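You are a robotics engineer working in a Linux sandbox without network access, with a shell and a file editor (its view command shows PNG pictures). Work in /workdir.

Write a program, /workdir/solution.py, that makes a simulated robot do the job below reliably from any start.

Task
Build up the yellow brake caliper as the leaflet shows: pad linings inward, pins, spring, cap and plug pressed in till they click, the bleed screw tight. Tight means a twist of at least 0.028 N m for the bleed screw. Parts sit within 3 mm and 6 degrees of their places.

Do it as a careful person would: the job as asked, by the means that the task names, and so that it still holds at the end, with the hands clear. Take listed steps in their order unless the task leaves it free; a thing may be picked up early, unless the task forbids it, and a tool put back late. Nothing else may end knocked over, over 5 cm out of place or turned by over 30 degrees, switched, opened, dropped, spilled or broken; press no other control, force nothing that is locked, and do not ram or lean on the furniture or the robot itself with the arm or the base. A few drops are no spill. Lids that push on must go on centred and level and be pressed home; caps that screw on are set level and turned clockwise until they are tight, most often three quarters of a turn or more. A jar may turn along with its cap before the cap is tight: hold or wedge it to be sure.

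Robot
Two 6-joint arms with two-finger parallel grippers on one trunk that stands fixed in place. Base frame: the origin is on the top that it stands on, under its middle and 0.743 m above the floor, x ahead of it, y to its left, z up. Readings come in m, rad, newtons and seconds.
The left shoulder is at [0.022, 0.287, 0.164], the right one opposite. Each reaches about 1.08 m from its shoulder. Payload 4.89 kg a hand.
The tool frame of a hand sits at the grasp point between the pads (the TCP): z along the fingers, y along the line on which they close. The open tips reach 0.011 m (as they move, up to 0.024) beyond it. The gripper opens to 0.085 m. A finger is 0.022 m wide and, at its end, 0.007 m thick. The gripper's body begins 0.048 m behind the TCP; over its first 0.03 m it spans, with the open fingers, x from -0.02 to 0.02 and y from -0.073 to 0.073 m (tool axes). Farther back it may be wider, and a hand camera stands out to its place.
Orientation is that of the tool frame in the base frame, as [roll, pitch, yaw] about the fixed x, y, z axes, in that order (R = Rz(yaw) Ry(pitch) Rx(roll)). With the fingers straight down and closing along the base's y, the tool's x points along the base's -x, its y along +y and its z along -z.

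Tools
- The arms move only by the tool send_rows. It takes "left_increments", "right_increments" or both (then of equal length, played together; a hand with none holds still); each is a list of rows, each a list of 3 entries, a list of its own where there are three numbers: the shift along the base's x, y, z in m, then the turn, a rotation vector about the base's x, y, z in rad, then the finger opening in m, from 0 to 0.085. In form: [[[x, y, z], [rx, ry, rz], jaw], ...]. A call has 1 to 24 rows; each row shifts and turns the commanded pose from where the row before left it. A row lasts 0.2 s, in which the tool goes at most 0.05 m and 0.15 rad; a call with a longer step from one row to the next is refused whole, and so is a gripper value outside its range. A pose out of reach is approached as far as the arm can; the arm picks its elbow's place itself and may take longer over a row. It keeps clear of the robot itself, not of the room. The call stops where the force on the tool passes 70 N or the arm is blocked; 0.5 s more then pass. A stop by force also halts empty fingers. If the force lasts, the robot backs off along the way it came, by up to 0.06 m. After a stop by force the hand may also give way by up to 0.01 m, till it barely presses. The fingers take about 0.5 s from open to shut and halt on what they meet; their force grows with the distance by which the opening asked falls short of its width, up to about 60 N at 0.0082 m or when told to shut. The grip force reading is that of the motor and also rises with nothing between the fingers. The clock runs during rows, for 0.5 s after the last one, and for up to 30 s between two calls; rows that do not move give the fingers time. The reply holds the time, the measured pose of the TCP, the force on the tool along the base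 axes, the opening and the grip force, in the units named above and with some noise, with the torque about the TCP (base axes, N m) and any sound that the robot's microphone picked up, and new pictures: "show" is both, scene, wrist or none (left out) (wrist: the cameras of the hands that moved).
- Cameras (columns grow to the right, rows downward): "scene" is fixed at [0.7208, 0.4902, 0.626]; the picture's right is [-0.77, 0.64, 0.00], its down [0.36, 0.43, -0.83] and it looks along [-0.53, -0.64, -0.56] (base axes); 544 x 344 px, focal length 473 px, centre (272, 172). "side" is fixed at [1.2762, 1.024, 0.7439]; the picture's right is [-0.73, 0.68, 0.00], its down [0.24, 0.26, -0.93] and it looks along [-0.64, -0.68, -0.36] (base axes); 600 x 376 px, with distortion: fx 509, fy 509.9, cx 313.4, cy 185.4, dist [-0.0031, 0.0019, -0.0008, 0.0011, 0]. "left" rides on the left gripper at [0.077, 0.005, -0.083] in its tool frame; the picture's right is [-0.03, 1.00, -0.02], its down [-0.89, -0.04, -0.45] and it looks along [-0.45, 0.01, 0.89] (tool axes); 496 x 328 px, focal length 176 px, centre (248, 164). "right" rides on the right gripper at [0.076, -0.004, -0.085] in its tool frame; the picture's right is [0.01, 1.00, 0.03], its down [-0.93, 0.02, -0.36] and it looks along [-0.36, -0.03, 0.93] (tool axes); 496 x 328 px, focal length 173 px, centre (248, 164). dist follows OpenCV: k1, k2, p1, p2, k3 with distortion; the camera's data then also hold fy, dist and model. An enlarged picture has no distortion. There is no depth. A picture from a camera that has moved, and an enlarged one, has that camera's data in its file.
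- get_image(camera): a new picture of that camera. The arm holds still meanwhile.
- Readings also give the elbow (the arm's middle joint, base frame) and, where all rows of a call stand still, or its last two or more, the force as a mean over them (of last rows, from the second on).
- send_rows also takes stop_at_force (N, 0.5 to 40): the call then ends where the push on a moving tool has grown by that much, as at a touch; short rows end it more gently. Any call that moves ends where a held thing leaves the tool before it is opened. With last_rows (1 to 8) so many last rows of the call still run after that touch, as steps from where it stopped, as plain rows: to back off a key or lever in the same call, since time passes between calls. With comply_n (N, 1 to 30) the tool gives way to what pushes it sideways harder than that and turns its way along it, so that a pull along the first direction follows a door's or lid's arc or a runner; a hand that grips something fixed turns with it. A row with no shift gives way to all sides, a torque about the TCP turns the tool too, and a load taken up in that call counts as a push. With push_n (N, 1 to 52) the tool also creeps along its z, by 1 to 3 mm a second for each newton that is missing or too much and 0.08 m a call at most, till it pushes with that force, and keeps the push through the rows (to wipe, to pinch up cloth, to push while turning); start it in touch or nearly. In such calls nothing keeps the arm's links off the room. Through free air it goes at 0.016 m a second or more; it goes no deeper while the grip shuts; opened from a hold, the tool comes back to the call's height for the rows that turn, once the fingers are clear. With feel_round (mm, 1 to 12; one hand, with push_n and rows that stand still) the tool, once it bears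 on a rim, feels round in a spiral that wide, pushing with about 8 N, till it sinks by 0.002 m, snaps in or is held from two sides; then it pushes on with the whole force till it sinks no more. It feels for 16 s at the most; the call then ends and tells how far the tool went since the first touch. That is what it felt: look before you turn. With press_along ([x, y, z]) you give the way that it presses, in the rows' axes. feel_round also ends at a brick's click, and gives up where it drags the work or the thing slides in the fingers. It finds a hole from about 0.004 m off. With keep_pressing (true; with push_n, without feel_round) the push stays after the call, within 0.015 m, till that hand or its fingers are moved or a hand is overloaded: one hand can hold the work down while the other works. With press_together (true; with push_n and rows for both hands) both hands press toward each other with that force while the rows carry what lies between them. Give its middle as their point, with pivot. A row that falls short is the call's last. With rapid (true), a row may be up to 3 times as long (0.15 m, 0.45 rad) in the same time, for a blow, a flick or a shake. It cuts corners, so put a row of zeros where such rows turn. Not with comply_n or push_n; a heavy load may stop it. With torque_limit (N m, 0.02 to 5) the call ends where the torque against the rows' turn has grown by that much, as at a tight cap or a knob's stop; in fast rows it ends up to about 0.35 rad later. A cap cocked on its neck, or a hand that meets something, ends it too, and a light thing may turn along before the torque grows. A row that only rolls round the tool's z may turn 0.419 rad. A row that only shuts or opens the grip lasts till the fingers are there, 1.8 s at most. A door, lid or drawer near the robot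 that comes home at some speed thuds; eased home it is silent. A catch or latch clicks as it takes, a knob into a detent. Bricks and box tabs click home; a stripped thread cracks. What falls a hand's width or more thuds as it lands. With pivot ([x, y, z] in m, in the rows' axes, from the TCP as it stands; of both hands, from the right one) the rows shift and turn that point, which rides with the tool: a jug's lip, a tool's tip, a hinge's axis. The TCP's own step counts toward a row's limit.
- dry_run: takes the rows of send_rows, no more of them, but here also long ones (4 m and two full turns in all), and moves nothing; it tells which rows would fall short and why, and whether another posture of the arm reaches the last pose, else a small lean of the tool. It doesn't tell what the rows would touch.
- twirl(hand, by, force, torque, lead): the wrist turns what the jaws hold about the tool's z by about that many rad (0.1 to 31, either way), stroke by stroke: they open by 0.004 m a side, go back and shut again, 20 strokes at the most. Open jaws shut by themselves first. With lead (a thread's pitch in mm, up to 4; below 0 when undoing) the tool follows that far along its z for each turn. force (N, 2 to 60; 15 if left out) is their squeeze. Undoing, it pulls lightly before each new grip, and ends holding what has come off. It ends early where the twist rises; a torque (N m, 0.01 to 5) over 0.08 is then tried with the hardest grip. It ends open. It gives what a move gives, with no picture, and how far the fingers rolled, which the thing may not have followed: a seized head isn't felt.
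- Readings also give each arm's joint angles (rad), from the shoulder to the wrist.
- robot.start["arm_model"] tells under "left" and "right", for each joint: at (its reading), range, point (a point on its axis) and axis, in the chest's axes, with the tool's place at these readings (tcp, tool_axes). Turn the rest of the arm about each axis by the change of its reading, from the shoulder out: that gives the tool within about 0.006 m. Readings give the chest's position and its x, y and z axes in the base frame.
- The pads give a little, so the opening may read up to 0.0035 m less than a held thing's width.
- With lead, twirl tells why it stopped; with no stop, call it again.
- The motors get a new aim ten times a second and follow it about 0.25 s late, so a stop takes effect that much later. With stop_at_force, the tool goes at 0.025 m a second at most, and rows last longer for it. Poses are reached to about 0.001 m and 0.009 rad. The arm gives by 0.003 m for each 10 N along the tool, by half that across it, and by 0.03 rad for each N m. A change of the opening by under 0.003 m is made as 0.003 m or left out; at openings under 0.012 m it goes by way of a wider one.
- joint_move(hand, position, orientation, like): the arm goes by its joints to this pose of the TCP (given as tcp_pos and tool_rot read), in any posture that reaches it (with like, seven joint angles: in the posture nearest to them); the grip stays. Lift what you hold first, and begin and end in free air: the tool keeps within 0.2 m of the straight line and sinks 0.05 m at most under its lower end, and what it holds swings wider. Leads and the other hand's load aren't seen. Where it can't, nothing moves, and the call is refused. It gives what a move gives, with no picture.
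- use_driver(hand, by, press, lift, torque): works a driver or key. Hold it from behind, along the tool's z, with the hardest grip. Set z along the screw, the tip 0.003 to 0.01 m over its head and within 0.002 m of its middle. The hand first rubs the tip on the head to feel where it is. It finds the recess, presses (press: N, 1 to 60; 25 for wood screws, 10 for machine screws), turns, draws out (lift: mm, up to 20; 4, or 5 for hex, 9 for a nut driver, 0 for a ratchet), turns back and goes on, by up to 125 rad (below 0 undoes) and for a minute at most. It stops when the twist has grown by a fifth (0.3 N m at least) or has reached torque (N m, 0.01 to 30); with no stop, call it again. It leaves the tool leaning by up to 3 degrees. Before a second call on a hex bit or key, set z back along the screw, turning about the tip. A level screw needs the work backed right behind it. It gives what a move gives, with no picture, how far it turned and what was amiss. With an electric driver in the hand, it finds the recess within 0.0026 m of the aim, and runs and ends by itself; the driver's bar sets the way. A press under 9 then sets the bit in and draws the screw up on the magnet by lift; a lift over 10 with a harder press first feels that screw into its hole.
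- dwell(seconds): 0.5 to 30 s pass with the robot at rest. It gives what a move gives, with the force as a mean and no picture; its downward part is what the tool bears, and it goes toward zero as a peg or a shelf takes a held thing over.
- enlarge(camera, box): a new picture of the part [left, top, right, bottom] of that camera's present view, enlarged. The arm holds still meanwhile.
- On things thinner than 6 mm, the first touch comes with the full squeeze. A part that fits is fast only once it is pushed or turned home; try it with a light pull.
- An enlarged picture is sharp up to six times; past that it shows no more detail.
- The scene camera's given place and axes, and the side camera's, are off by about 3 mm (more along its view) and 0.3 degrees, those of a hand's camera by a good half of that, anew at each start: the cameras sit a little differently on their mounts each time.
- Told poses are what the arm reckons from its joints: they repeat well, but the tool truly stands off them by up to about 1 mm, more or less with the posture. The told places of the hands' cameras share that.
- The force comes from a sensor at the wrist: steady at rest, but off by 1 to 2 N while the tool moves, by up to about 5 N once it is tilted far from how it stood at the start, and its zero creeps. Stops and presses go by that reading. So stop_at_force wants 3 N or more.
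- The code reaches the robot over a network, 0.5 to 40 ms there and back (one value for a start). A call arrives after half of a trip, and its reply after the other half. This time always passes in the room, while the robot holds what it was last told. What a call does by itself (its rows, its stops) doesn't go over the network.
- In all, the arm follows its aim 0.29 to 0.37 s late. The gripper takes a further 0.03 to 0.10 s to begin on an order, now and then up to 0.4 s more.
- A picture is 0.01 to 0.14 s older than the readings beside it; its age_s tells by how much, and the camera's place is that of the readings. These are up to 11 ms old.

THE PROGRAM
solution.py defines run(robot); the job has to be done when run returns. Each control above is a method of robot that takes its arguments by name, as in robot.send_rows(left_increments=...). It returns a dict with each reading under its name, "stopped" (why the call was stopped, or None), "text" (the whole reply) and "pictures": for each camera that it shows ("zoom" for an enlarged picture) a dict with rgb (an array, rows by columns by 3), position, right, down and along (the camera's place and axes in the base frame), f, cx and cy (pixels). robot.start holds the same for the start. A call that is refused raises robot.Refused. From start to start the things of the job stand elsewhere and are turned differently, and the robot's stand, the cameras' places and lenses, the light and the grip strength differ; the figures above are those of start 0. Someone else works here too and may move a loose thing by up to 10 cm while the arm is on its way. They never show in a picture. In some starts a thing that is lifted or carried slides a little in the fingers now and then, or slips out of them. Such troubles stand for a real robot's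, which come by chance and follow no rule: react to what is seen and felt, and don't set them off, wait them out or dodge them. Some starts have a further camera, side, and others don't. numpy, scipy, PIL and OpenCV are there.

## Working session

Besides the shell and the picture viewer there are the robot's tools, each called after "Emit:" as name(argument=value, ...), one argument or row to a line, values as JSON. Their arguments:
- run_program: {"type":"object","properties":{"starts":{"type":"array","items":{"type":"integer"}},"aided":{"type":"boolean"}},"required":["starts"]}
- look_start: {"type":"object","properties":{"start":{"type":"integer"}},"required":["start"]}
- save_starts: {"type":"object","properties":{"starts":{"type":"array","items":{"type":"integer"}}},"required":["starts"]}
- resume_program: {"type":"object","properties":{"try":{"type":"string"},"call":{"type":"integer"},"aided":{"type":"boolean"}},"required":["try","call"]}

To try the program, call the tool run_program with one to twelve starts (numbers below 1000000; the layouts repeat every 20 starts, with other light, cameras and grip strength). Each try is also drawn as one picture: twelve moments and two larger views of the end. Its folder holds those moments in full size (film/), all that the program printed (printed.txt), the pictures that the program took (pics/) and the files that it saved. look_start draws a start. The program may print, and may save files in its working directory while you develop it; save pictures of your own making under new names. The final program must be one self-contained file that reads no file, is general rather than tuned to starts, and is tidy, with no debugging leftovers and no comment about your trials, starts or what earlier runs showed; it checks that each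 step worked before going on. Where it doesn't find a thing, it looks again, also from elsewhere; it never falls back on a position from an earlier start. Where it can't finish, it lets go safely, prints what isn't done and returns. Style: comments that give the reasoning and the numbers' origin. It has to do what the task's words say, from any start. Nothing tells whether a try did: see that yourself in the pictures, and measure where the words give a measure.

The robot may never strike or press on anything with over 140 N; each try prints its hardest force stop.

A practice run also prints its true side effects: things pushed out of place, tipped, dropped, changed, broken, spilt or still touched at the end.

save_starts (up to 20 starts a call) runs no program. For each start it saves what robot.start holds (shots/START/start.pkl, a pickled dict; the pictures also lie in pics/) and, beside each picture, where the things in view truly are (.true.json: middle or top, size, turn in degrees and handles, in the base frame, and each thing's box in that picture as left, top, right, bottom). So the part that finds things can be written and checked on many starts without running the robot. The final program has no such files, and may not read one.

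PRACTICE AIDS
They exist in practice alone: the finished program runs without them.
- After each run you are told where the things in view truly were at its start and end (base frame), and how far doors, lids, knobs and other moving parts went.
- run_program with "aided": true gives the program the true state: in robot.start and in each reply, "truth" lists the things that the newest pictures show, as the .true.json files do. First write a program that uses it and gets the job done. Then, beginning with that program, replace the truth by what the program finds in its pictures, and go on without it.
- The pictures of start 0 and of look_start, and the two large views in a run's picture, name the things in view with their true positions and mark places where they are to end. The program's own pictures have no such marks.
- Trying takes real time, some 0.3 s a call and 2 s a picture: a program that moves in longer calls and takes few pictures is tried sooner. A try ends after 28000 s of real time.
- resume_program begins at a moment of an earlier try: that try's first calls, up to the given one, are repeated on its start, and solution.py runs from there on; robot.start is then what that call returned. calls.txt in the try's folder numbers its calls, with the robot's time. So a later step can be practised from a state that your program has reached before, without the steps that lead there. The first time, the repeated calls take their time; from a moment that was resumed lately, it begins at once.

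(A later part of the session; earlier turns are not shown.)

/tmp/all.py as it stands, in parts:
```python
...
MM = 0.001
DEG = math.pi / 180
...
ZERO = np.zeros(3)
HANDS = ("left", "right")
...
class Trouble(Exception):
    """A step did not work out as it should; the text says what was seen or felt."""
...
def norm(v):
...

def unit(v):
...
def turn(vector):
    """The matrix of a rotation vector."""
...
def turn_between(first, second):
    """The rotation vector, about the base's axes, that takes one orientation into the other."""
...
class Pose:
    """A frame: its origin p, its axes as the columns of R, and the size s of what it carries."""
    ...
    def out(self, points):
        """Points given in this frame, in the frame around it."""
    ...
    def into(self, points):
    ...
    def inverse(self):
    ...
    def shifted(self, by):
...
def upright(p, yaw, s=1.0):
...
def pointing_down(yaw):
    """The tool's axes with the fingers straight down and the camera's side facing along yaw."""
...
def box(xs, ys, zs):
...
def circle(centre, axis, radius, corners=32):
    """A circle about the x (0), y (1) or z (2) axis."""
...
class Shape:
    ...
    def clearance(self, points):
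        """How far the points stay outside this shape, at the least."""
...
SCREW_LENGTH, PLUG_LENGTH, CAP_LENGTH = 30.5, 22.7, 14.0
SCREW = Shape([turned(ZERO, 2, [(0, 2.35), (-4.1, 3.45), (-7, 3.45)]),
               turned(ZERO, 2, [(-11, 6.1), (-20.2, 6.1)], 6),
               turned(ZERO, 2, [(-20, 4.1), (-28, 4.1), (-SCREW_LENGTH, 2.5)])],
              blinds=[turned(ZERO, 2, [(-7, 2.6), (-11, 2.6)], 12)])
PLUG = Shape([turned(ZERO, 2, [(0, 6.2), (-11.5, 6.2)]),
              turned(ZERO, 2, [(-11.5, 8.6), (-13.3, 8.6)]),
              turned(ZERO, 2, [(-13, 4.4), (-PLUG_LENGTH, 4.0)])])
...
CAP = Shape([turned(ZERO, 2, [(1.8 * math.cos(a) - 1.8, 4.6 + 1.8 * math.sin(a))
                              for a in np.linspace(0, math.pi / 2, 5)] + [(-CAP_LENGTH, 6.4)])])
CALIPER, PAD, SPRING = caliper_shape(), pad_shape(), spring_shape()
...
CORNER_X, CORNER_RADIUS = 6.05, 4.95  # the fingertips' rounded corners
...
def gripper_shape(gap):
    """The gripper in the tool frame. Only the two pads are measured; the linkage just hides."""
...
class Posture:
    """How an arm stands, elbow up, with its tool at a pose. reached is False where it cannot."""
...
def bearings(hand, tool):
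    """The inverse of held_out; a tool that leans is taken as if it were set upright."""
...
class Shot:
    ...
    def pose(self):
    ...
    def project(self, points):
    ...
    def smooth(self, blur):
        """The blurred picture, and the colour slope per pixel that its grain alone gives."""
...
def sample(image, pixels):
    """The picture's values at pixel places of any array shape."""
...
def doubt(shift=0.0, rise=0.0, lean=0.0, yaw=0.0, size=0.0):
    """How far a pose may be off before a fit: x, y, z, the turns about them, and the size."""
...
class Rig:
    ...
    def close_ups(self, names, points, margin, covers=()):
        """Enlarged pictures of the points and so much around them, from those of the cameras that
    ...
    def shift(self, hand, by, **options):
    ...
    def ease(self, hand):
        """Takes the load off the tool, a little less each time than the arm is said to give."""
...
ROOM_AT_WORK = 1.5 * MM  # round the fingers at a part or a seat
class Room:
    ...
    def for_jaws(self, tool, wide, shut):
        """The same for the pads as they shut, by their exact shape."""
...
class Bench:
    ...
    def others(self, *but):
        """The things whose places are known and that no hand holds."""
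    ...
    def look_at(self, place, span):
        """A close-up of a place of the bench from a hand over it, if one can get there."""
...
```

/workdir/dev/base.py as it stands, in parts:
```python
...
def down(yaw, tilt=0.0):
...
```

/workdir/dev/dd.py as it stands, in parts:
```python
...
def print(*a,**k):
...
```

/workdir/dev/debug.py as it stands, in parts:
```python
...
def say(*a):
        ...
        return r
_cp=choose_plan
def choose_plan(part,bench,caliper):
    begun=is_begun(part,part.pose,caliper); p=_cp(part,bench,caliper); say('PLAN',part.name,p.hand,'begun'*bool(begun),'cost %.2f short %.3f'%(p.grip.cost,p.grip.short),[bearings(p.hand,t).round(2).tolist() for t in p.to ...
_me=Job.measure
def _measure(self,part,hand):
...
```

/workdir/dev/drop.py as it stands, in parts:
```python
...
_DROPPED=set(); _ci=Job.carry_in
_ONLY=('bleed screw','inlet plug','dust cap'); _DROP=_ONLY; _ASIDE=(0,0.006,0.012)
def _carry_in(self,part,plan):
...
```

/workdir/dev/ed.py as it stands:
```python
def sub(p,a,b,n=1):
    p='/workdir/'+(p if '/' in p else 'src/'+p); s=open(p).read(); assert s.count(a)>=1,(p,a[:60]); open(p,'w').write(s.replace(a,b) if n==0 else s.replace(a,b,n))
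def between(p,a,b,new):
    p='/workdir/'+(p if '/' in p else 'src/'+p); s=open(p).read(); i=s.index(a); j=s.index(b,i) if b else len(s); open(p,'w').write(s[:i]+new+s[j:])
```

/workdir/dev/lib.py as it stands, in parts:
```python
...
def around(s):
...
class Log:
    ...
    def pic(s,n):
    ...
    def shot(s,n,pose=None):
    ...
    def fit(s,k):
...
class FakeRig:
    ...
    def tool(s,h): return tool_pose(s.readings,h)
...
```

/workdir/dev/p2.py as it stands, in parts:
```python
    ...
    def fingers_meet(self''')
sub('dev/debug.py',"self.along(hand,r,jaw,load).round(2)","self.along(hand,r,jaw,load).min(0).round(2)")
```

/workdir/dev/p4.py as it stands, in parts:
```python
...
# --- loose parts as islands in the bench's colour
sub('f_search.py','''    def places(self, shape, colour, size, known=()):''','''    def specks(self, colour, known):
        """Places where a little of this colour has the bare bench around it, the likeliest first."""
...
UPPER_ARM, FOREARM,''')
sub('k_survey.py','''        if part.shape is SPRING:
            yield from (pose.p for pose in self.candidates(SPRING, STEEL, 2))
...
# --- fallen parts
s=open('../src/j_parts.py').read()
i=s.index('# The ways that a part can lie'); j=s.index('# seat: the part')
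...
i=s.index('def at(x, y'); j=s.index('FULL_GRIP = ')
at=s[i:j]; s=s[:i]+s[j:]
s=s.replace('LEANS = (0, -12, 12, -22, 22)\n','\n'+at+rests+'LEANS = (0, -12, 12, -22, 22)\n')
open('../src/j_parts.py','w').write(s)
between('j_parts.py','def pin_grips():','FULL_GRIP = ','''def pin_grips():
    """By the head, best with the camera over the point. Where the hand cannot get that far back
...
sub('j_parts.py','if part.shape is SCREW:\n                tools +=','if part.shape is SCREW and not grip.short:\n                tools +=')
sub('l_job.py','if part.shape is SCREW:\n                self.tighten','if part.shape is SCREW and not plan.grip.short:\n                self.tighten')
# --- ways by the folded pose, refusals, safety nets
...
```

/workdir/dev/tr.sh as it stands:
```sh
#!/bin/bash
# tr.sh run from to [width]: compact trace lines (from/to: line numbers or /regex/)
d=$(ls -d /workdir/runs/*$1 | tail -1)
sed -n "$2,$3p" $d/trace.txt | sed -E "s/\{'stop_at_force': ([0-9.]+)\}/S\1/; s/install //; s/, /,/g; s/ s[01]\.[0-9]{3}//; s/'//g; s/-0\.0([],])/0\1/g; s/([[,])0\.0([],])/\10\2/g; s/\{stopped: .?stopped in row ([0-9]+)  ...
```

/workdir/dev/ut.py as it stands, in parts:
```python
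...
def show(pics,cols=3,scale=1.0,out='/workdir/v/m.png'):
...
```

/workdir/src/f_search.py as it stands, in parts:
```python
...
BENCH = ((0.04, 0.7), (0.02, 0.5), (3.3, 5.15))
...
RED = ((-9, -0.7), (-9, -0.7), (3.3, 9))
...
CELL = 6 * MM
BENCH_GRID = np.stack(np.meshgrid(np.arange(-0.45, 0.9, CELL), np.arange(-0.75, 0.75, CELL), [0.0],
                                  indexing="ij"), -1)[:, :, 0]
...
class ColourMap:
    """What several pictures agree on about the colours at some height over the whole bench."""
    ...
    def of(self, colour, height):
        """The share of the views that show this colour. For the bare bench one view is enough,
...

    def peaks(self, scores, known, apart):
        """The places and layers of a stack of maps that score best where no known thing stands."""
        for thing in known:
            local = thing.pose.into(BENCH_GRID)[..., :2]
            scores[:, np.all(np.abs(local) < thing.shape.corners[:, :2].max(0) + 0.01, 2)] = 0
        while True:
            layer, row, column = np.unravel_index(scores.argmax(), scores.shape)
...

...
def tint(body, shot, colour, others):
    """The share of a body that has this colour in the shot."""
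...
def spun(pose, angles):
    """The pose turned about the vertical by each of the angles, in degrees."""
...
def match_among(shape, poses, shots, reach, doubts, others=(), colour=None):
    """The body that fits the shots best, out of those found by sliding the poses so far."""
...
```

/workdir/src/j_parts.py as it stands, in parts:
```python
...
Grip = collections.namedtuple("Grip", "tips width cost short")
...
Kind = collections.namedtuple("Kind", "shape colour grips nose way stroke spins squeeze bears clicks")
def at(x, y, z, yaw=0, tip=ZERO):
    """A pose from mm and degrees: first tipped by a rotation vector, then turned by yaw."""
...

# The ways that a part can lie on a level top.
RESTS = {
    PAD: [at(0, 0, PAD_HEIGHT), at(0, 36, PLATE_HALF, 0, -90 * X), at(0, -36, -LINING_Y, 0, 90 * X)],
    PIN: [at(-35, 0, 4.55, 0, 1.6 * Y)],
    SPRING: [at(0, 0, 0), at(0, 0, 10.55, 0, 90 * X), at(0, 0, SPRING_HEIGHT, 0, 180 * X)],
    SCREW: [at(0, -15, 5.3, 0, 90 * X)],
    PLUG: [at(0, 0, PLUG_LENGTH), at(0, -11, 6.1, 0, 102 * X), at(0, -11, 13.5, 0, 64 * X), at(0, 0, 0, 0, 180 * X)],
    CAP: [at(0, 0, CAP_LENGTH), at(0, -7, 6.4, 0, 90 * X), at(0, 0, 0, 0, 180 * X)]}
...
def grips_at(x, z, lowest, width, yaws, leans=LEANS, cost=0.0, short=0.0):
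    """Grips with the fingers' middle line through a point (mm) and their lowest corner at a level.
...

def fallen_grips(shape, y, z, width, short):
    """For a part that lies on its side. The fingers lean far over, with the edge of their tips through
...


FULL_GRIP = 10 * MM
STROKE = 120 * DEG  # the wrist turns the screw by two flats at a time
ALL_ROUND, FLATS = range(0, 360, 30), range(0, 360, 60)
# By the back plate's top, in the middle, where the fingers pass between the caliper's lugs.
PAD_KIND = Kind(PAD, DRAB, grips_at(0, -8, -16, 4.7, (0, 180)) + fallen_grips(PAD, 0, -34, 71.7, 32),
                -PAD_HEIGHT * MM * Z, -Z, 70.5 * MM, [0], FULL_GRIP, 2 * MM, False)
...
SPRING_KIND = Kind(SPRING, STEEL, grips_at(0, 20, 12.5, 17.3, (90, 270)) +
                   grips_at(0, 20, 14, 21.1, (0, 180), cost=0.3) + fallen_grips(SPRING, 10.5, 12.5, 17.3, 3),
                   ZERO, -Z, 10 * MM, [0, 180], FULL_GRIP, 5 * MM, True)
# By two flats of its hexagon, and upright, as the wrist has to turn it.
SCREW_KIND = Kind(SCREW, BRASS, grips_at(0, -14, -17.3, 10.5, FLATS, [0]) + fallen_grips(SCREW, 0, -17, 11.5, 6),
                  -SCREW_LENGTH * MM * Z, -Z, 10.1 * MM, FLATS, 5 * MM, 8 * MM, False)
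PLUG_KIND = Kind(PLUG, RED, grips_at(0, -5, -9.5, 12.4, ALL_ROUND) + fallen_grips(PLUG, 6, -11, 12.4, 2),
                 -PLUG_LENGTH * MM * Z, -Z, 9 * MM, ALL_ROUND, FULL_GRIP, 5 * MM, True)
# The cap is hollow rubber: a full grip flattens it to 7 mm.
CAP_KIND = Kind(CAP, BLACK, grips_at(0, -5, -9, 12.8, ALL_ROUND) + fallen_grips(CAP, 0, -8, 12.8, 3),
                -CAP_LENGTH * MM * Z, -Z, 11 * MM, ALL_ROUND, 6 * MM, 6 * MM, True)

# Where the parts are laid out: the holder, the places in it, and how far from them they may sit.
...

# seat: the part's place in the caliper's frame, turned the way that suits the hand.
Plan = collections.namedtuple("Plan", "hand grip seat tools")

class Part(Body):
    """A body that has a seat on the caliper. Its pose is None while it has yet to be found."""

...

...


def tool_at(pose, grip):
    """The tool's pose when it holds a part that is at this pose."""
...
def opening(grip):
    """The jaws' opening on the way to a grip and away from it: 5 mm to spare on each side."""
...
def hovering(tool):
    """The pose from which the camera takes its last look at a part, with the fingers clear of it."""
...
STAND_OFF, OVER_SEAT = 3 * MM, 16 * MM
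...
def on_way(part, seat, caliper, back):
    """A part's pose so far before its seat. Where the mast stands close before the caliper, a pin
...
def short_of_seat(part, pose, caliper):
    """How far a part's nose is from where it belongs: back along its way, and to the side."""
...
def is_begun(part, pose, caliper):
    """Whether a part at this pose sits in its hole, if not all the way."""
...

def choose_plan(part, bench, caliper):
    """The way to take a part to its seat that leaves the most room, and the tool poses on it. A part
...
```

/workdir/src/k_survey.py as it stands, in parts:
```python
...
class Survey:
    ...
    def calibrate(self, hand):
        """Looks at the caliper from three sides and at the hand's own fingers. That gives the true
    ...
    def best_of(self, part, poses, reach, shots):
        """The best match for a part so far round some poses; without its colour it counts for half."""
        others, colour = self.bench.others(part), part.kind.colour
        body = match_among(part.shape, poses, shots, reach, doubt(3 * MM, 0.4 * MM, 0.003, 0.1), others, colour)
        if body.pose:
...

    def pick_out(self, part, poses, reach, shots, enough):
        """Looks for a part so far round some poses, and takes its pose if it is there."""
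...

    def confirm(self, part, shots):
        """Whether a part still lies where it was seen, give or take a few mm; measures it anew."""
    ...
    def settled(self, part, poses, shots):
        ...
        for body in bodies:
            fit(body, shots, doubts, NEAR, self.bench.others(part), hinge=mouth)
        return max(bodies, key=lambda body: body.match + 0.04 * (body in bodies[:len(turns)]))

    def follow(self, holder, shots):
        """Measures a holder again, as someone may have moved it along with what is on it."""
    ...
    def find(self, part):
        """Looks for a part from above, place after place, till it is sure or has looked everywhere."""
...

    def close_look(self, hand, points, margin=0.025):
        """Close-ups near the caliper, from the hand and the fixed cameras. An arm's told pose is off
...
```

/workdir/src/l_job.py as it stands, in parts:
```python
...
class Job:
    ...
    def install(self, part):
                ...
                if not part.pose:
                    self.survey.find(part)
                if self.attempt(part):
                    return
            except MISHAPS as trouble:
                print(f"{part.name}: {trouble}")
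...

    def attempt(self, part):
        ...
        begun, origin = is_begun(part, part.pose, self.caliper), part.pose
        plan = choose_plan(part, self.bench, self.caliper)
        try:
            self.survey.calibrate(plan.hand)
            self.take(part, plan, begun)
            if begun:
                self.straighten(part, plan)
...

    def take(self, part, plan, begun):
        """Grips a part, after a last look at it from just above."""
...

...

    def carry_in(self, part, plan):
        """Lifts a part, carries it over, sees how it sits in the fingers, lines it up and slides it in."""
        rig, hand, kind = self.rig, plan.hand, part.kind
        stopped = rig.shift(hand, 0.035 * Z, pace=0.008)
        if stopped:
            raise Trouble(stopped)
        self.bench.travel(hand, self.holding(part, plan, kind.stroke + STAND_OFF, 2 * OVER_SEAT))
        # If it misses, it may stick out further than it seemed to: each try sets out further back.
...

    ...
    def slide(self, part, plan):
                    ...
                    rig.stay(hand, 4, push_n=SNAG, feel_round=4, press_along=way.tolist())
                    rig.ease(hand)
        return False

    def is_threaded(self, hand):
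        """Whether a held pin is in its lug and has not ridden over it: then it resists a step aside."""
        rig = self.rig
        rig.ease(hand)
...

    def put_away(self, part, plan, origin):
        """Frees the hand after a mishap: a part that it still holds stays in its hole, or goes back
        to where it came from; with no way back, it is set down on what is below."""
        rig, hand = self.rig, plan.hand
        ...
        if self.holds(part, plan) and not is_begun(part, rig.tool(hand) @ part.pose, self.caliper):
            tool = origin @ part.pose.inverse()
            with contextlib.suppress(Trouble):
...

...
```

View /workdir/v/m.png

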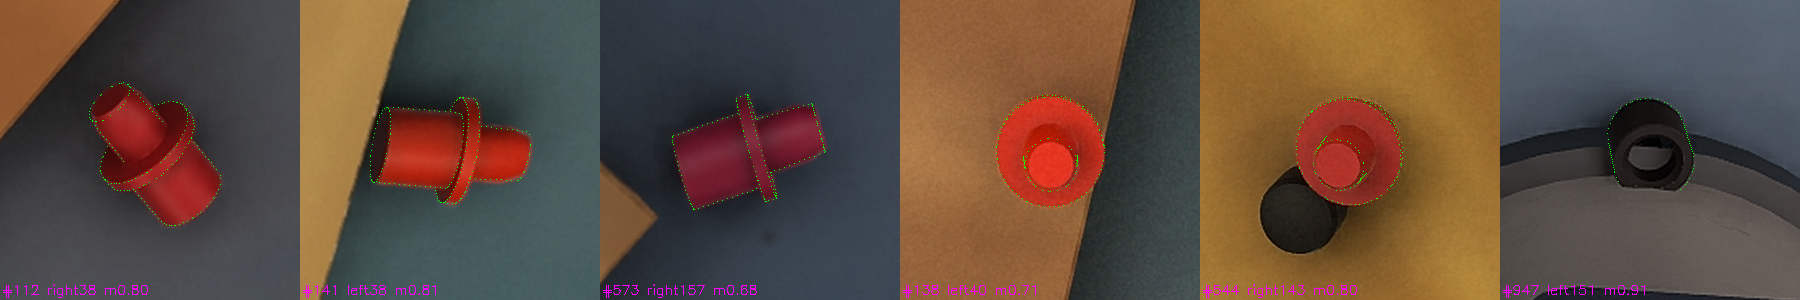

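```bash
cd /workdir/dev; n=$(grep -n "DROP 0.012" ../runs/037_start67/trace.txt | cut -d: -f1); ./tr.sh 037_start67 $n $((n+420)) 150 | awk '!/match_among|settled|settle [lr]|close_look|follow/' | head -62;  python - <<'E'
from lib import *
L=Log('037_start67'); ims=[]
for k,f in enumerate(L.F):
    if f['caller']=='see_in_hand' and f['shape']=='?':
        for n in f['shots'][:2]: 
            if n not in [i for i,_ in ims]: ims.append((n,L.pic(n)['rgb']))
show([cv2.resize(np.clip(i.astype(float)**.7*5.2,0,255).astype(np.uint8),(372,246)) for _,i in ims[:8]],4)
E
```

```text
 311.4 PRINT dust cap: DROP 0.012
 311.4  way right [1.06 0.67 0.14 0.26] [1.05 0.72 0.18 0.27] room [1. 1.] top 0.18 n 4
 313.1 look_at travel r 4  [303.0,276.1,181.8] F [0.4,-0.2,-0.1] gap 22.7 0.0 
 313.1 PLAN dust cap left  cost 1.05 short 0.003 [[0.14,0.24,0.04,-1.76],[0.8,0.45,0.13,-1.11]]
 313.1  way right [1.05 0.73 0.18 0.27] [ 1.05  0.27  0.6  -1.5 ] None
 313.1  way left [ 0.71  0.27  0.6  -1.5 ] [ 0.3   0.27  0.6  -1.5 ] room [1. 1.] top 0.60 n 5
 317.5 make_way fold l 5  [278.3,211.8,600.3] F [0.9,-0.2,-0.3] gap 85.3 0.0 
 317.5  way right [1.05 0.73 0.18 0.27] [ 1.05  0.27  0.6  -1.5 ] room [0.76 1.  ] top 0.60 n 20
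 322.4 make_way travel r 20  [76.8,-119.4,599.9] F [0.1,0.5,-0.2] gap 22.7 0.1 
 323.1 calibrate grip l 1  [278.0,211.7,600.1] F [0.4,-0.5,-0.3] gap 85.3 0.1 
 323.1  way left [ 0.3   0.27  0.6  -1.5 ] [ 0.82  0.61  0.18 -1.54] room [1. 1.] top 0.58 n 18
 327.4 calibrate travel l 18  [381.7,-116.3,181.2] F [0.2,0.5,0.4] gap 85.3 0.0 
 327.4  way left [ 0.81  0.61  0.18 -1.54] [ 0.83  0.43  0.18 -1.53] room [1. 1.] top 0.18 n 7
 329.4 calibrate travel l 7  [253.6,10.8,182.7] F [0,0.2,0.4] gap 85.3 0.1 
 329.4  way left [ 0.83  0.43  0.18 -1.53] [0.66 0.41 0.18 1.45] room [1. 1.] top 0.18 n 24
 334.9 calibrate travel l 24  [303.2,59.8,182.8] F [-0.1,0.1,0.4] gap 85.3 0.1 
 334.9  fit#166 calibrated_fit CALIPER [342.4,-28.5,-7.7] [0.1,0,130.5] d[0.3,-0.2,0.5] m0.65 n19047 [sc9,ri10,le11,si12,ri23,ri24,ri25,ri26,le48,le49
 334.9  way left [0.66 0.41 0.18 1.45] [ 0.29  0.25  0.07 -1.61] room [1. 1.] top 0.18 n 26
 343.4 take travel l 24  [266.8,214.2,75.1] F [-0.1,0.4,0.9] gap 22.7 0.0 
 344.4 take travel l 2  [264.2,220.2,70.4] F [-0.2,0.6,0.9] gap 22.7 0.0 
 347.1 attempt take l 1 S7.0 [275.0,252.9,35.4] F [-0.3,0.5,0.6] gap 22.7 0.0 
 349.7 take grip l 1  [275.2,252.7,36.6] F [-0.2,0.4,0.7] gap 8.4 46.0 
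 351.3 _carry_in carry_in l 5  [275.4,253.0,71.5] F [-0.5,0.4,0.3] gap 8.4 45.9 
 351.3  way left [ 0.15  0.24  0.07 -1.76] [ 0.8   0.45  0.17 -1.11] room [1. 1.] top 0.17 n 13
 354.5 carry_in travel l 13  [280.5,1.3,174.0] F [0.8,-0.5,-0.4] gap 8.4 45.7 
 355.9 _carry_in carry_in l 1 S7.0 [278.3,1.6,156.7] F [1.2,-0.2,0.7] gap 8.4 46.0 
 355.9  fit#171 see_in_hand ? [-6.5,0,19.3] [-134.4,-0.1,90.1] d[0.7,0,0.3] m0.57 n89 [le53,si54]
 358.1 _carry_in carry_in l 1 S7.0 [279.1,2.4,141.4] F [0.5,0.1,0.2] gap 8.4 46.3 
 362.3 slide tare l 2  [279.9,2.1,141.5] F [0.9,-0.4,0] gap 8.4 45.5 
 363.5 carry_in slide l 3 S7.0 [279.9,1.9,139.1] F [0.4,-0.3,1.0] gap 8.4 45.5 {STOP3}
 364.5 carry_in slide l 2 S7.0 [280.0,1.9,139.1] F [1.0,-0.1,0.5] gap 8.4 45.6 {STOP2}
 365.5 carry_in slide l 2 S7.0 [280.1,2.0,139.0] F [1.1,-0.2,0.7] gap 8.4 46.3 {STOP2}
 381.6 carry_in slide l 4 {push_n: 13.0,feel_round: 4,press_along: [-0.001,-0.001,-0.999]} [293.4,8.4,115.2] F [1.4,0.5,8.7] gap 12.7 57.1 {stopped: s
 382.4 slide ease l 1  [293.2,8.2,117.3] F [0.5,-0.6,0.1] gap 12.7 57.4 
 383.6 carry_in slide l 3 S7.0 [293.4,8.8,127.7] F [1.2,-0.4,-0.1] gap 12.7 57.4 
 384.6 let_go grip l 1  [293.5,8.8,127.6] F [1.1,-0.3,0] gap 22.7 0.2 
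 386.0 attempt let_go l 4  [305.3,43.2,161.9] F [1.0,-0.1,-0.1] gap 22.7 0.0 
 386.0 MEASURE dust cap  [-0.1 -0.1  0.3] 1.0
 386.0 PLAN dust cap left begun cost 0.00 short 0.000 [[0.83,0.47,0.13,-0.03],[0.83,0.47,0.13,-0.03]]
 386.0  way left [ 0.69  0.43  0.16 -1.21] [ 0.83  0.47  0.18 -0.03] room [1. 1.] top 0.18 n 15
 390.7 take travel l 15  [274.7,-16.0,184.4] F [0.5,0.1,0] gap 22.7 0.2 
 393.3 attempt take l 1 S7.0 [274.6,-15.1,134.0] F [0.4,0.4,1.3] gap 22.7 0.1 
 394.3 take grip l 1  [274.0,-15.5,134.5] F [-1.3,-1.1,0.8] gap 7.6 1.0 
 395.3 take grip l 1  [274.8,-15.5,134.3] F [-0.4,-0.5,0.2] gap 22.7 0.1 
 396.3 attempt take l 2  [274.4,-14.7,184.1] F [0.3,-0.2,-0.3] gap 22.7 0.4 
 396.3 PRINT dust cap: the fingers missed it
 396.3  way left [ 0.83  0.47  0.18 -0.03] [0.83 0.5  0.18 0.05] room [1. 1.] top 0.18 n 3
 397.8 look_at travel l 3  [298.6,-40.6,181.7] F [0.5,0.6,0.3] gap 22.7 0.1 
 397.8 PLAN dust cap left  cost 0.22 short 0.000 [[0.78,0.46,0.12,1.56],[0.82,0.46,0.13,1.53]]
 397.8  way left [0.83 0.5  0.18 0.04] [0.74 0.46 0.16 1.52] room [1. 1.] top 0.18 n 15
 404.5 take travel l 15  [307.6,10.1,162.4] F [0.8,-0.1,-0.4] gap 22.7 0.1 
 407.2 attempt take l 1 S7.0 [292.9,-2.2,115.4] F [0.9,0,0.7] gap 22.7 0.1 
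 408.9 take grip l 1  [294.0,-2.6,116.6] F [0.6,0.9,0.1] gap 8.4 43.0 
 410.5 _carry_in carry_in l 5  [294.4,-2.6,150.6] F [0.7,-0.2,-0.5] gap 8.4 43.1 
 410.5  way left [0.78 0.46 0.15 1.56] [0.82 0.46 0.18 1.52] room [1.   0.77] top 0.18 n 3
 411.8 carry_in travel l 3  [279.4,-10.3,181.7] F [0.5,0.2,-0.3] gap 8.4 43.0 
 413.0 _carry_in carry_in l 1 S7.0 [280.6,-10.3,165.8] F [0.5,0,-0.1] gap 8.4 42.3 
 413.0  fit#203 see_in_hand ? [2.3,0.2,17.9] [-159.9,11.5,-118.0] d[0.3,0.2,-1.0] m0.74 n134 [le63,sc64,si65]
 415.4 _carry_in carry_in l 1 S7.0 [280.8,-10.2,149.0] F [1.0,0.1,-0.3] gap 8.4 43.3 
 417.2 slide tare l 2  [280.8,-10.3,148.1] F [0.7,-0.4,0] gap 8.4 41.9 
 418.2 carry_in slide l 4 S7.0 [281.1,-10.4,146.8] F [0.3,0.2,0.4] gap 8.4 42.6 {STOP3}
 419.2 carry_in slide l 3 S7.0 [281.2,-10.4,146.8] F [1.0,0.4,0.8] gap 8.4 42.6 {STOP2}
```

View /workdir/v/m.png

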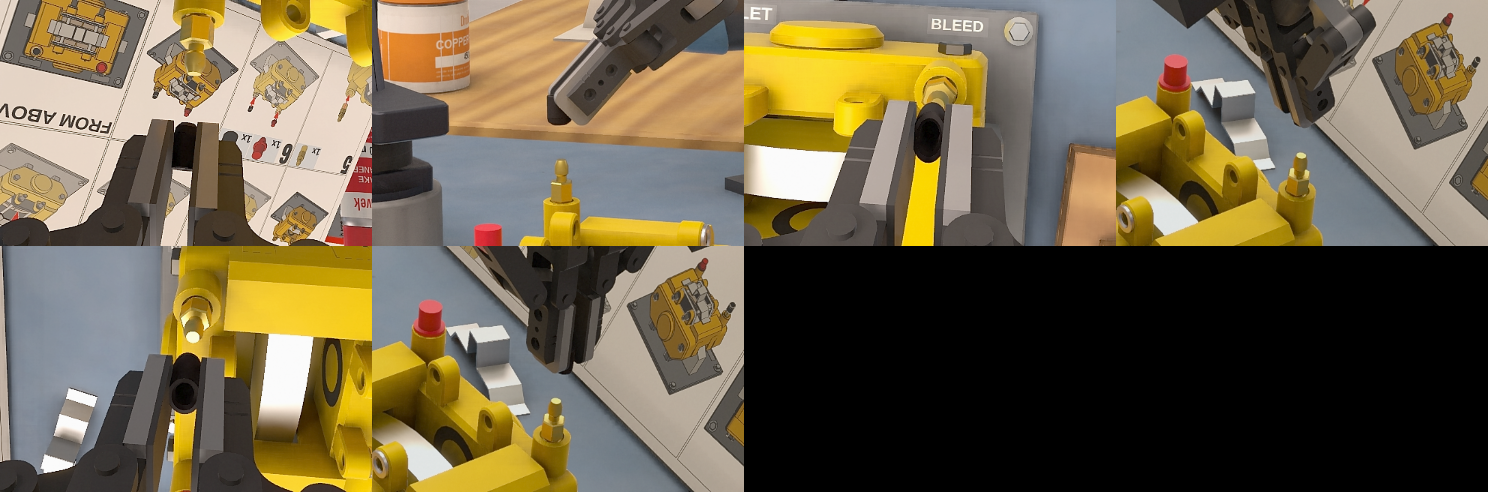

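```bash
cd /workdir/dev; cat > t24.py <<'E'
from lib import *
def hollow(pose,shot):
    eye=unit(pose.into(shot.pose.p)); z=0 if eye[2]>0 else -CAP_LENGTH
    g=shot.smooth(0.7)[0].mean(2)
    a,b=(np.median(sample(g,shot.project(pose.out(MM*circle((0,0,z),2,r))))) for r in (2.4,5.2))
    return round(eye[2],2),round(float(a),1),round(float(b),1)
for d in sorted(glob.glob('/workdir/runs/03[467]_start*')):
    L=Log(d); out={}
    for k,f in enumerate(L.F):
        if f['shape']=='CAP' and f['caller']=='match_among' and f['match']>0.7:
            n=f['shots'][0]
            if n not in out or f['match']>L.F[out[n]]['match']: out[n]=k
    R=[]
    for n,k in out.items():
        b,shots,o=L.fit(k); R.append((round(b.pose.lean/DEG),*[float(x) for x in hollow(b.pose,shots[0])]))
    if R: print(d[-11:],str(R).replace(' ',''))
E
python t24.py
```

```text
034_start59 [(0,0.94,33.5,28.2),(0,0.97,33.1,27.8)]
034_start60 [(0,0.97,24.7,21.9),(0,0.88,30.0,28.0)]
034_start67 [(0,0.99,41.8,36.2),(0,0.89,31.3,27.2)]
034_start68 [(0,0.96,24.8,22.9),(0,0.89,21.1,19.1)]
034_start69 [(0,0.99,27.8,23.4),(0,0.88,24.5,20.0)]
034_start70 [(0,0.95,29.4,26.5)]
034_start71 [(0,0.97,36.2,36.0),(0,0.89,34.2,31.0)]
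034_start72 [(0,0.98,35.8,31.9),(0,0.88,31.5,28.9)]
034_start73 [(0,0.93,35.9,34.2)]
034_start74 [(0,0.97,38.7,33.1),(0,0.67,29.1,31.1)]
036_start70 [(0,0.95,31.2,28.0),(0,0.9,24.2,22.5)]
036_start73 [(0,0.93,35.0,32.7),(0,0.96,31.4,28.6)]
036_start75 [(0,0.99,31.0,28.1),(0,0.89,28.4,25.5)]
036_start76 [(0,0.99,33.2,27.7),(0,0.89,33.1,26.0)]
036_start77 [(0,0.98,30.1,27.2),(0,0.89,34.4,28.5)]
036_start78 [(0,0.99,33.0,29.4),(0,0.89,29.6,26.1)]
036_start79 [(0,0.94,26.9,25.1),(0,0.97,29.0,26.8)]
036_start80 [(0,0.97,47.9,39.1),(0,0.89,29.0,26.9)]
036_start90 [(0,0.99,30.5,26.1),(0,0.89,28.0,25.1)]
036_start93 [(0,0.93,41.3,36.8),(0,0.97,34.2,31.5)]
037_start61 [(0,0.99,29.1,26.2)]
037_start62 [(0,0.96,28.2,25.5)]
037_start65 [(0,1.0,34.1,30.4)]
037_start67 [(0,0.99,34.5,29.5),(0,0.89,31.0,27.5),(90,0.18,28.4,49.6),(90,0.25,24.9,27.4),(0,0.95,5.4,47.0),(0,0.99,7.9,55.4),(0,0.94,11.7,40.2),(0,0.87,4.5,53.2),(90,-0.19,65.0,65.3),(90,0.0,79.5,86.9),(0,0.91,130.6,115.6),(180,-0.91,137.8,124.3),(180,-0.85,35.8,41.4),(0,0.8,57.5,77.4),(0,0.9,37.6,37.6),(90,0.09,100.2,99.0),(0,0.99,54.8,66.2),(0,0.75,27.8,27.6),(0,0.91,14.5,31.0),(0,0.87,60.6,69.0),(0,0.83,213.1,191.1),(90,0.08,31.2,31.0),(0,0.83,232.5,206.8),(90,0.08,28.3,28.4),(0,0.91,137.5,116.5),(0,0.79,43.1,43.1),(0,0.84,36.5,42.2),(180,-0.91,125.8,122.2),(90,0.01,98.2,99.7),(0,0.87,50.5,54.5),(0,0.9,38.8,39.1),(0,0.99,55.5,64.2),(90,-0.17,67.8,66.6),(0,0.85,37.3,36.8),(180,-0.77,28.2,28.3),(0,0.89,33.1,33.3),(0,0.81,84.4,75.0),(0,0.91,15.1,30.5)]
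037_start68 [(0,1.0,30.5,26.1)]
037_start69 [(0,0.99,27.2,22.6)]
```

```bash
cd /workdir/dev; cat > p5.py <<'E'
from ed import *
between('j_parts.py','def fallen_grips(','FULL_GRIP = ','''def fallen_grips(shape, lowest, width, short, leans=(25, 35, 45, 90)):
    """For a part that lies on its side: the fingers lean far off its axis, so that leaning the hand
    over stands it up. They reach along it to a level (mm), and down just past its axis, but stay
    1.3 mm clear of the top that it lies on."""
    grips, corners = [], box((-CORNER_X, CORNER_X), [0], [-CORNER_RADIUS])
    for rest, yaw, lean in itertools.product(RESTS[shape], (90, 270), leans):
        up = rest.R[2]
        if round(up[1]):
            axes = turn(-round(up[1]) * lean * DEG * X) @ pointing_down(yaw * DEG)
            along = lowest + CORNER_RADIUS
            height = max(CORNER_RADIUS + 1.3 - rest.p[2] / MM, along * up[2] - 2)
            offsets = (corners @ axes.T @ np.array([X, up, Z]).T).min(0)
            tips = np.linalg.solve([X, up, Z], (0, height, along) - offsets)
            grips.append(Grip(Pose(tips * MM, axes), width * MM, 1.1 + abs(lean - 45) / 200, short * MM))
    return grips


''')
sub('j_parts.py','fallen_grips(PAD, 0, -34, 71.7, 32)','fallen_grips(PAD, -43, 71.7, 33)')
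sub('j_parts.py','fallen_grips(SPRING, 10.5, 12.5, 17.3, 3)','fallen_grips(SPRING, 12.5, 17.3, 3)')
sub('j_parts.py','fallen_grips(SCREW, 0, -17, 11.5, 6)','fallen_grips(SCREW, -23, 11.5, 6)')
sub('j_parts.py','''PLUG_KIND = Kind(PLUG, RED, grips_at(0, -5, -9.5, 12.4, ALL_ROUND) + fallen_grips(PLUG, 6, -11, 12.4, 2),
''','''# By its knob. Upside down, it is taken by its stem and laid on its side first; so is the cap.
PLUG_KIND = Kind(PLUG, RED, grips_at(0, -5, -9.5, 12.4, ALL_ROUND) +
                 fallen_grips(PLUG, -11, 12.4, 2, (25, 35, 90)) + fallen_grips(PLUG, -33.5, 8.4, 40, [141]),
''')
sub('j_parts.py','''grips_at(0, -5, -9, 12.8, ALL_ROUND) + fallen_grips(CAP, 0, -8, 12.8, 3),
''','''grips_at(0, -5, -9, 12.8, ALL_ROUND) +
                fallen_grips(CAP, -13.5, 12.8, 3) + fallen_grips(CAP, -23, 12.8, 40, [135]),
''')
sub('j_parts.py','PLUG: [at(0, 0, PLUG_LENGTH), at(0, -11, 6.1, 0, 102 * X), at(0, -11, 13.5, 0, 64 * X), at(0, 0, 0, 0, 180 * X)],',
 'PLUG: [at(0, -11, 6.1, 0, 102 * X), at(0, 0, 0, 0, 180 * X), at(0, -11, 13.5, 0, 64 * X), at(0, 0, PLUG_LENGTH)],')
sub('j_parts.py','lie on a level top.','lie on a level top, the steadiest two first.')
between('j_parts.py',"# seat: the part's place",'class Part','''# seat: the part's place in the caliper's frame, turned the way that suits the hand. rest: instead of
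# that, the pose in which it is to be laid down. tools: the tool's poses that need room.
Plan = collections.namedtuple("Plan", "hand grip seat rest tools")


''')
between('j_parts.py','def choose_plan(',None,'''def plans_to_seat(part, caliper):
    """All ways to take a part to its seat. One that already sits in its hole only has to be pushed on."""
    kind, begun, back = part.kind, is_begun(part, part.pose, caliper), short_of_seat(part, part.pose, caliper)[0]
    grips = [grip for grip in kind.grips if grip.short <= (max(0, back - 10 * MM) if begun else kind.stroke)]
    before = functools.cache(lambda seat, by: on_way(part, seat, caliper, by))
    for grip, seat in itertools.product(grips, spun(part.seat, kind.spins)):
        if begun and norm(turn_between(part.pose.R, caliper.pose.R @ seat.R)) > 0.6:
            continue
        tools = [tool_at(part.pose, grip), tool_at(before(seat, grip.short), grip)]
        tools += [hovering(tool) for tool in tools]
        if not begun:
            tools += [tool_at(before(seat, kind.stroke + STAND_OFF), grip).shifted(up * Z) for up in (0, OVER_SEAT)]
        if part.shape is SCREW and not grip.short:
            tools += [tools[1] @ upright(ZERO, share * STROKE) for share in (0.25, 0.5, 0.75, 1, 1.25)]
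        yield from (Plan(hand, grip, seat, None, tools) for hand in HANDS)


def plans_to_lay_down(part, places):
    """All ways to lay a part down at one of some places, on its feet or on its side."""
    rests = [rest for rest in RESTS[part.shape][:2] if rest.lean < 120 * DEG]
    for place, yaw, rest in itertools.product(places, range(0, 360, 60), rests):
        pose = upright(place, yaw * DEG, part.pose.s) @ rest
        for grip in part.kind.grips:
            tools = [tool_at(part.pose, grip), tool_at(pose, grip)]
            if all(tool.lean > 110 * DEG for tool in tools):
                yield from (Plan(hand, grip, None, pose, tools + [hovering(tool) for tool in tools]) for hand in HANDS)


def best_plan(part, plans, bench, begun):
    """Of some plans, the one that leaves the most room for the least cost; None if none has room."""
    rooms, known, ranked = {hand: bench.room(hand, but=part, alone=True) for hand in HANDS}, {}, []

    def rating(hand, tool, grip):
        key = (hand, *tool.p.round(3), *tool.R.round(2).flat, grip.width)
        if key not in known:
            posture = Posture(hand, tool)
            known[key] = rooms[hand].around(posture, opening(grip), ROOM_AT_WORK), posture.roll, posture.bend
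        return known[key]

    for plan in plans:
        hand, grip = plan.hand, plan.grip
        if any(barred.hand == hand and barred.grip is grip for barred in part.barred):
            continue
        if any(rating(hand, tool, grip)[0] <= 0 for tool in plan.tools):
            continue
        spare, rolls, bends = zip(*(rating(hand, tool, grip) for tool in plan.tools))
        if not begun:
            spare += (rooms[hand].for_jaws(plan.tools[0], opening(grip), grip.width),)
        cost = grip.cost + 0.1 * (hand != bench.busy) + 0.02 * (np.ptp(rolls) + np.abs(rolls).max())
        cost += 3 * max(0, max(bends) - 2.6)  # a sharply bent elbow brings the forearm up against the robot
        cost += sum(0.08 * (failed.hand == hand) + 0.05 * (failed.grip is grip) for failed in part.failures)
        ranked.append((min(spare), cost, plan))
    parking, best_worth, best = functools.cache(bench.parking), -math.inf, None
    for room, cost, plan in sorted(ranked, key=lambda entry: entry[1] - entry[0]):
        if room > 0 and room - cost > best_worth:
            room = min(room, parking(plan.hand)(plan.tools)[0])
            if room > 0 and room - cost > best_worth:
                best_worth, best = room - cost, plan
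    return best


''')
sub('f_search.py','''    def peaks(self''','''    def clearings(self, near, known):
        """Places with a hand's span of bare bench around them, those near to a point first."""
        scores = cv2.blur(self.of(BENCH, 0), (round(0.16 / CELL),) * 2)
        scores /= 1 + np.linalg.norm(BENCH_GRID - near, axis=2)
        return (place for place, _ in self.peaks(scores[None], known, 0.15))

    def peaks(self''')
sub('k_survey.py','''    def close_look(self''','''    def tell_ends(self, cap):
        """Settles which way round the cap lies. Its ends have the same outline, but the open one is
        half as bright in the middle as on its rim, or less; the closed one is even."""
        shots = self.rig.close_ups([self.bench.busy], cap.pose.out(CAP.skin), 8 * MM)
        if not shots or abs(unit(cap.pose.into(shots[0].pose.p))[2]) < 0.45:
            self.bench.look_at(cap.pose.out(0.16 * Z), 0.05)
            shots = self.rig.close_ups([self.bench.busy], cap.pose.out(CAP.skin), 8 * MM)
        if shots and (is_begun(cap, cap.pose, self.caliper) or self.confirm(cap, shots)):
            shot, top_shows = shots[0], cap.pose.into(shots[0].pose.p)[2] > 0
            rings = (cap.pose.out(MM * circle(ZERO if top_shows else -CAP_LENGTH * Z, 2, radius)) for radius in (2.4, 5.2))
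            middle, rim = (np.median(sample(shot.smooth(0.7)[0], shot.project(ring))) for ring in rings)
            if (middle < 0.7 * rim) == top_shows:
                cap.pose = cap.pose @ at(0, 0, -CAP_LENGTH, 0, 180 * Y)

    def clearings(self):
        """Three free places of the bench near the caliper."""
        places = ColourMap(self.wide_shots, self.bench.height).clearings(self.caliper.pose.p, self.large)
        return list(itertools.islice(places, 3))

    def close_look(self''')
between('k_survey.py','''        others, colour = self.bench.others(part), part.kind.colour
''','    def pick_out','''        others, doubts = self.bench.others(part), doubt(3 * MM, 0.4 * MM, 0.003, 0.1)
        body = match_among(part.shape, poses, shots, reach, doubts, others, part.kind.colour)
        if body.pose:
            body.match *= self.colour_weight(part, body, shots)
        return body

    def colour_weight(self, part, body, shots):
        """A match for a part counts for half where its colour does not show."""
        return min(1, 0.5 + 1.7 * max(tint(body, shot, part.kind.colour, self.bench.others(part)) for shot in shots))

''')
sub('k_survey.py','so far round some poses; without its colour it counts for half.','so far round some poses.')
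sub('k_survey.py','''self.bench.others(part), hinge=mouth)
''','''self.bench.others(part), hinge=mouth)
            if part.shape in (PLUG, CAP):  # the bare boss and screw have much the same outlines
                body.match *= self.colour_weight(part, body, shots)
''')
sub('l_job.py','''                    self.survey.find(part)
''','''                    self.survey.find(part)
                    if part.shape is CAP and not is_begun(part, part.pose, self.caliper):
                        self.survey.tell_ends(part)
''')
sub('k_survey.py','if shots and (is_begun(cap, cap.pose, self.caliper) or self.confirm(cap, shots)):','if shots and self.confirm(cap, shots):')
sub('l_job.py','''        plan = choose_plan(part, self.bench, self.caliper)
        try:
            self.survey.calibrate(plan.hand)
            self.take(part, plan, begun)
''','''        plan = self.choose_plan(part, begun)
        try:
            self.survey.calibrate(plan.hand)
            self.take(part, plan, begun)
            if plan.rest:
                self.lift(plan.hand)
                self.put_away(part, plan, plan.rest)
                return False
''')
sub('l_job.py','''    def take(self''','''    def choose_plan(self, part, begun):
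        """Straight to the seat if that can be done; else the part is first laid down in the open."""
        plan = best_plan(part, plans_to_seat(part, self.caliper), self.bench, begun)
        if not plan and not begun:
            plan = best_plan(part, plans_to_lay_down(part, self.survey.clearings()), self.bench, begun)
        if not plan:
            raise Trouble("neither hand has room to take it")
        return plan

    def take(self''')
sub('l_job.py','''        stopped = rig.shift(hand, 0.035 * Z, pace=0.008)
        if stopped:
            raise Trouble(stopped)
''','''        self.lift(hand)
''')
sub('l_job.py','''    def carry_in(self''','''    def lift(self, hand):
        """Draws a part straight up out of its holder."""
        stopped = self.rig.shift(hand, 0.035 * Z, pace=0.008)
        if stopped:
            raise Trouble(stopped)

    def carry_in(self''')
sub('l_job.py','''                    rig.ease(hand)
        return False

    def is_threaded''','''                    rig.ease(hand)
                    if short_of_seat(part, rig.tool(hand) @ part.pose, self.caliper)[1] > 7 * MM:
                        break
        return False

    def is_threaded''')
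sub('l_job.py','''    def put_away(self, part, plan, origin):
        """Frees the hand after a mishap: a part that it still holds stays in its hole, or goes back
        to where it came from; with no way back, it is set down on what is below."""''','''    def put_away(self, part, plan, pose):
        """Frees the hand: a part that it holds stays in its hole, or is set down at a pose; with no
        way there, on what is below."""''')
sub('l_job.py','tool = origin @ part.pose.inverse()','tool = pose @ part.pose.inverse()')
between('dev/debug.py','_cp=choose_plan','_me=Job.measure','''_cp=Job.choose_plan
def _choose_plan(self,part,begun):
    p=_cp(self,part,begun); say('PLAN',part.name,p.hand,'begun'*bool(begun),'REST'*bool(p.rest),'lean %.0f cost %.2f short %.3f'%(part.pose.lean/DEG,p.grip.cost,p.grip.short),[bearings(p.hand,t).round(2).tolist() for t in p.tools[:2]]); return p
Job.choose_plan=_choose_plan
''')
E
python p5.py; cat > t22.py <<'E'
from lib import *
for K in (PAD_KIND,SPRING_KIND,SCREW_KIND,PLUG_KIND,CAP_KIND):
  R=[]
  for g in K.grips:
    if g.cost>1:
      for r in RESTS[K.shape][:2]:
        c=gripper_shape(round(g.width,3)).patch.corners; t=tool_at(r,g); lo=t.out(c)[:,2].min(); q=tool_at(Pose(),g)
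        zs=np.arange(-80,30,.5); P=q.into(np.outer(zs,Z)*MM); P[:,1]=g.width/2+2*MM; sh=gripper_shape(round(g.width,3)).patch
        ins=[z for z,p in zip(zs,P) if sh.clearance(p[None])<0]
        if round(r.R[2,1]) and t.R[2,0]>=0 and t.R[2,2]<0: R.append(f"{lo/MM:.1f}/{180-t.lean/DEG:.0f}d/{min(ins,default=0)}..{max(ins,default=0)}")
  print(R)
E
python t22.py
```

```text
['1.4/0d/-40.5..-23.5', '1.4/65d/-35.5..-30.0', '1.4/55d/-34.0..-28.5', '1.4/45d/-32.0..-27.0', '1.4/0d/-40.5..-23.5']
['3.6/65d/16.5..29.5', '3.6/55d/17.0..29.5', '3.7/45d/17.0..29.5', '3.6/0d/12.5..29.5', '3.6/0d/12.5..29.5']
['1.3/65d/-17.5..-3.5', '1.3/55d/-16.5..-4.0', '1.3/45d/-15.5..-3.5', '1.3/0d/-22.5..-1.5', '1.3/0d/-22.5..-1.5']
['1.3/77d/-6.0..10.5', '1.3/67d/-4.5..9.0', '1.3/12d/-10.5..10.5', '-3.3/77d/-8.5..20.5', '-4.5/67d/-9.0..17.5', '-2.3/12d/-10.5..10.5', '5.1/39d/-38.5..-21.0', '12.8/39d/0..0']
['1.3/65d/-8.5..8.5', '1.3/55d/-7.5..7.0', '1.4/45d/-7.0..7.0', '1.3/0d/-13.5..8.0', '1.3/0d/-13.5..8.0', '1.4/45d/-25.0..-11.0']
```

```bash
cd /workdir/dev; python - <<'E'
from ed import *
between('j_parts.py','def fallen_grips(','FULL_GRIP = ','''def fallen_grips(shape, lowest, width, short, leans=(25, 35, 45, 90)):
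    """For a part that lies on its side: the fingers lean far off its axis, so that leaning the hand
    over stands it up. Their corners reach along it to a level (mm), and to 1.3 mm over what it lies on."""
    grips, corners = [], box((-CORNER_X, CORNER_X), [0], [-CORNER_RADIUS])
    for rest, yaw, lean in itertools.product(RESTS[shape], (90, 270), leans):
        side, ways = round(rest.R[2, 1]), np.array([X, rest.R[2], Z])
        if side:
            axes = turn(-side * lean * DEG * X) @ pointing_down(yaw * DEG)
            levels = (0, CORNER_RADIUS + 1.3 - rest.p[2] / MM, CORNER_RADIUS + lowest)
            tips = np.linalg.solve(ways, levels - (corners @ axes.T @ ways.T).min(0))
            grips.append(Grip(Pose(tips * MM, axes), width * MM, 1.1 + abs(lean - 45) / 200, short * MM))
    return grips


''')
sub('j_parts.py','PLUG, -33.5, 8.4','PLUG, -31.5, 8.4'); sub('j_parts.py','CAP, -23, 12.8','CAP, -20, 12.8')
sub('dev/drop.py',"_ONLY=('bleed screw','inlet plug','dust cap'); _DROP=_ONLY; _ASIDE=(0,0.006,0.012)","_ONLY=('bleed screw','inlet plug','dust cap'); _DROP=_ONLY[1:]; _ASIDE=(0.006,0.012)")
E
python t22.py; cd ..; cat dev/debug.py dev/drop.py > dev/dd.py; ./mk.sh dd.py
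```

```text
['1.4/0d/-40.5..-23.5', '1.4/65d/-35.5..-30.0', '1.4/55d/-34.0..-28.5', '1.4/45d/-32.0..-27.0', '1.4/0d/-40.5..-23.5']
['1.3/65d/15.5..29.5', '1.3/55d/15.5..29.5', '1.4/45d/15.0..29.5', '1.3/0d/12.5..29.5', '1.3/0d/12.5..29.5']
['1.3/65d/-17.5..-3.5', '1.3/55d/-16.5..-4.0', '1.3/45d/-15.5..-3.5', '1.3/0d/-22.5..-1.5', '1.3/0d/-22.5..-1.5']
['1.3/77d/-6.0..10.5', '1.3/67d/-4.5..9.0', '1.3/12d/-10.5..10.5', '-6.1/77d/-9.5..27.0', '-7.3/67d/-10.5..21.5', '-5.1/12d/-10.5..10.5', '1.3/39d/-41.0..-16.0', '11.5/39d/-27.0..-26.5']
['1.3/65d/-8.5..8.5', '1.3/55d/-7.5..7.0', '1.4/45d/-7.0..7.0', '1.3/0d/-13.5..8.0', '1.3/0d/-13.5..8.0', '1.4/45d/-22.0..-8.0']
2245 solution.py
```

```bash
cd /workdir/dev; python - <<'E'
from ed import *
sub('j_parts.py',' at(0, -11, 13.5, 0, 64 * X),','')
E
cd ..; ./mk.sh dd.py
```

```text
2245 solution.py
```

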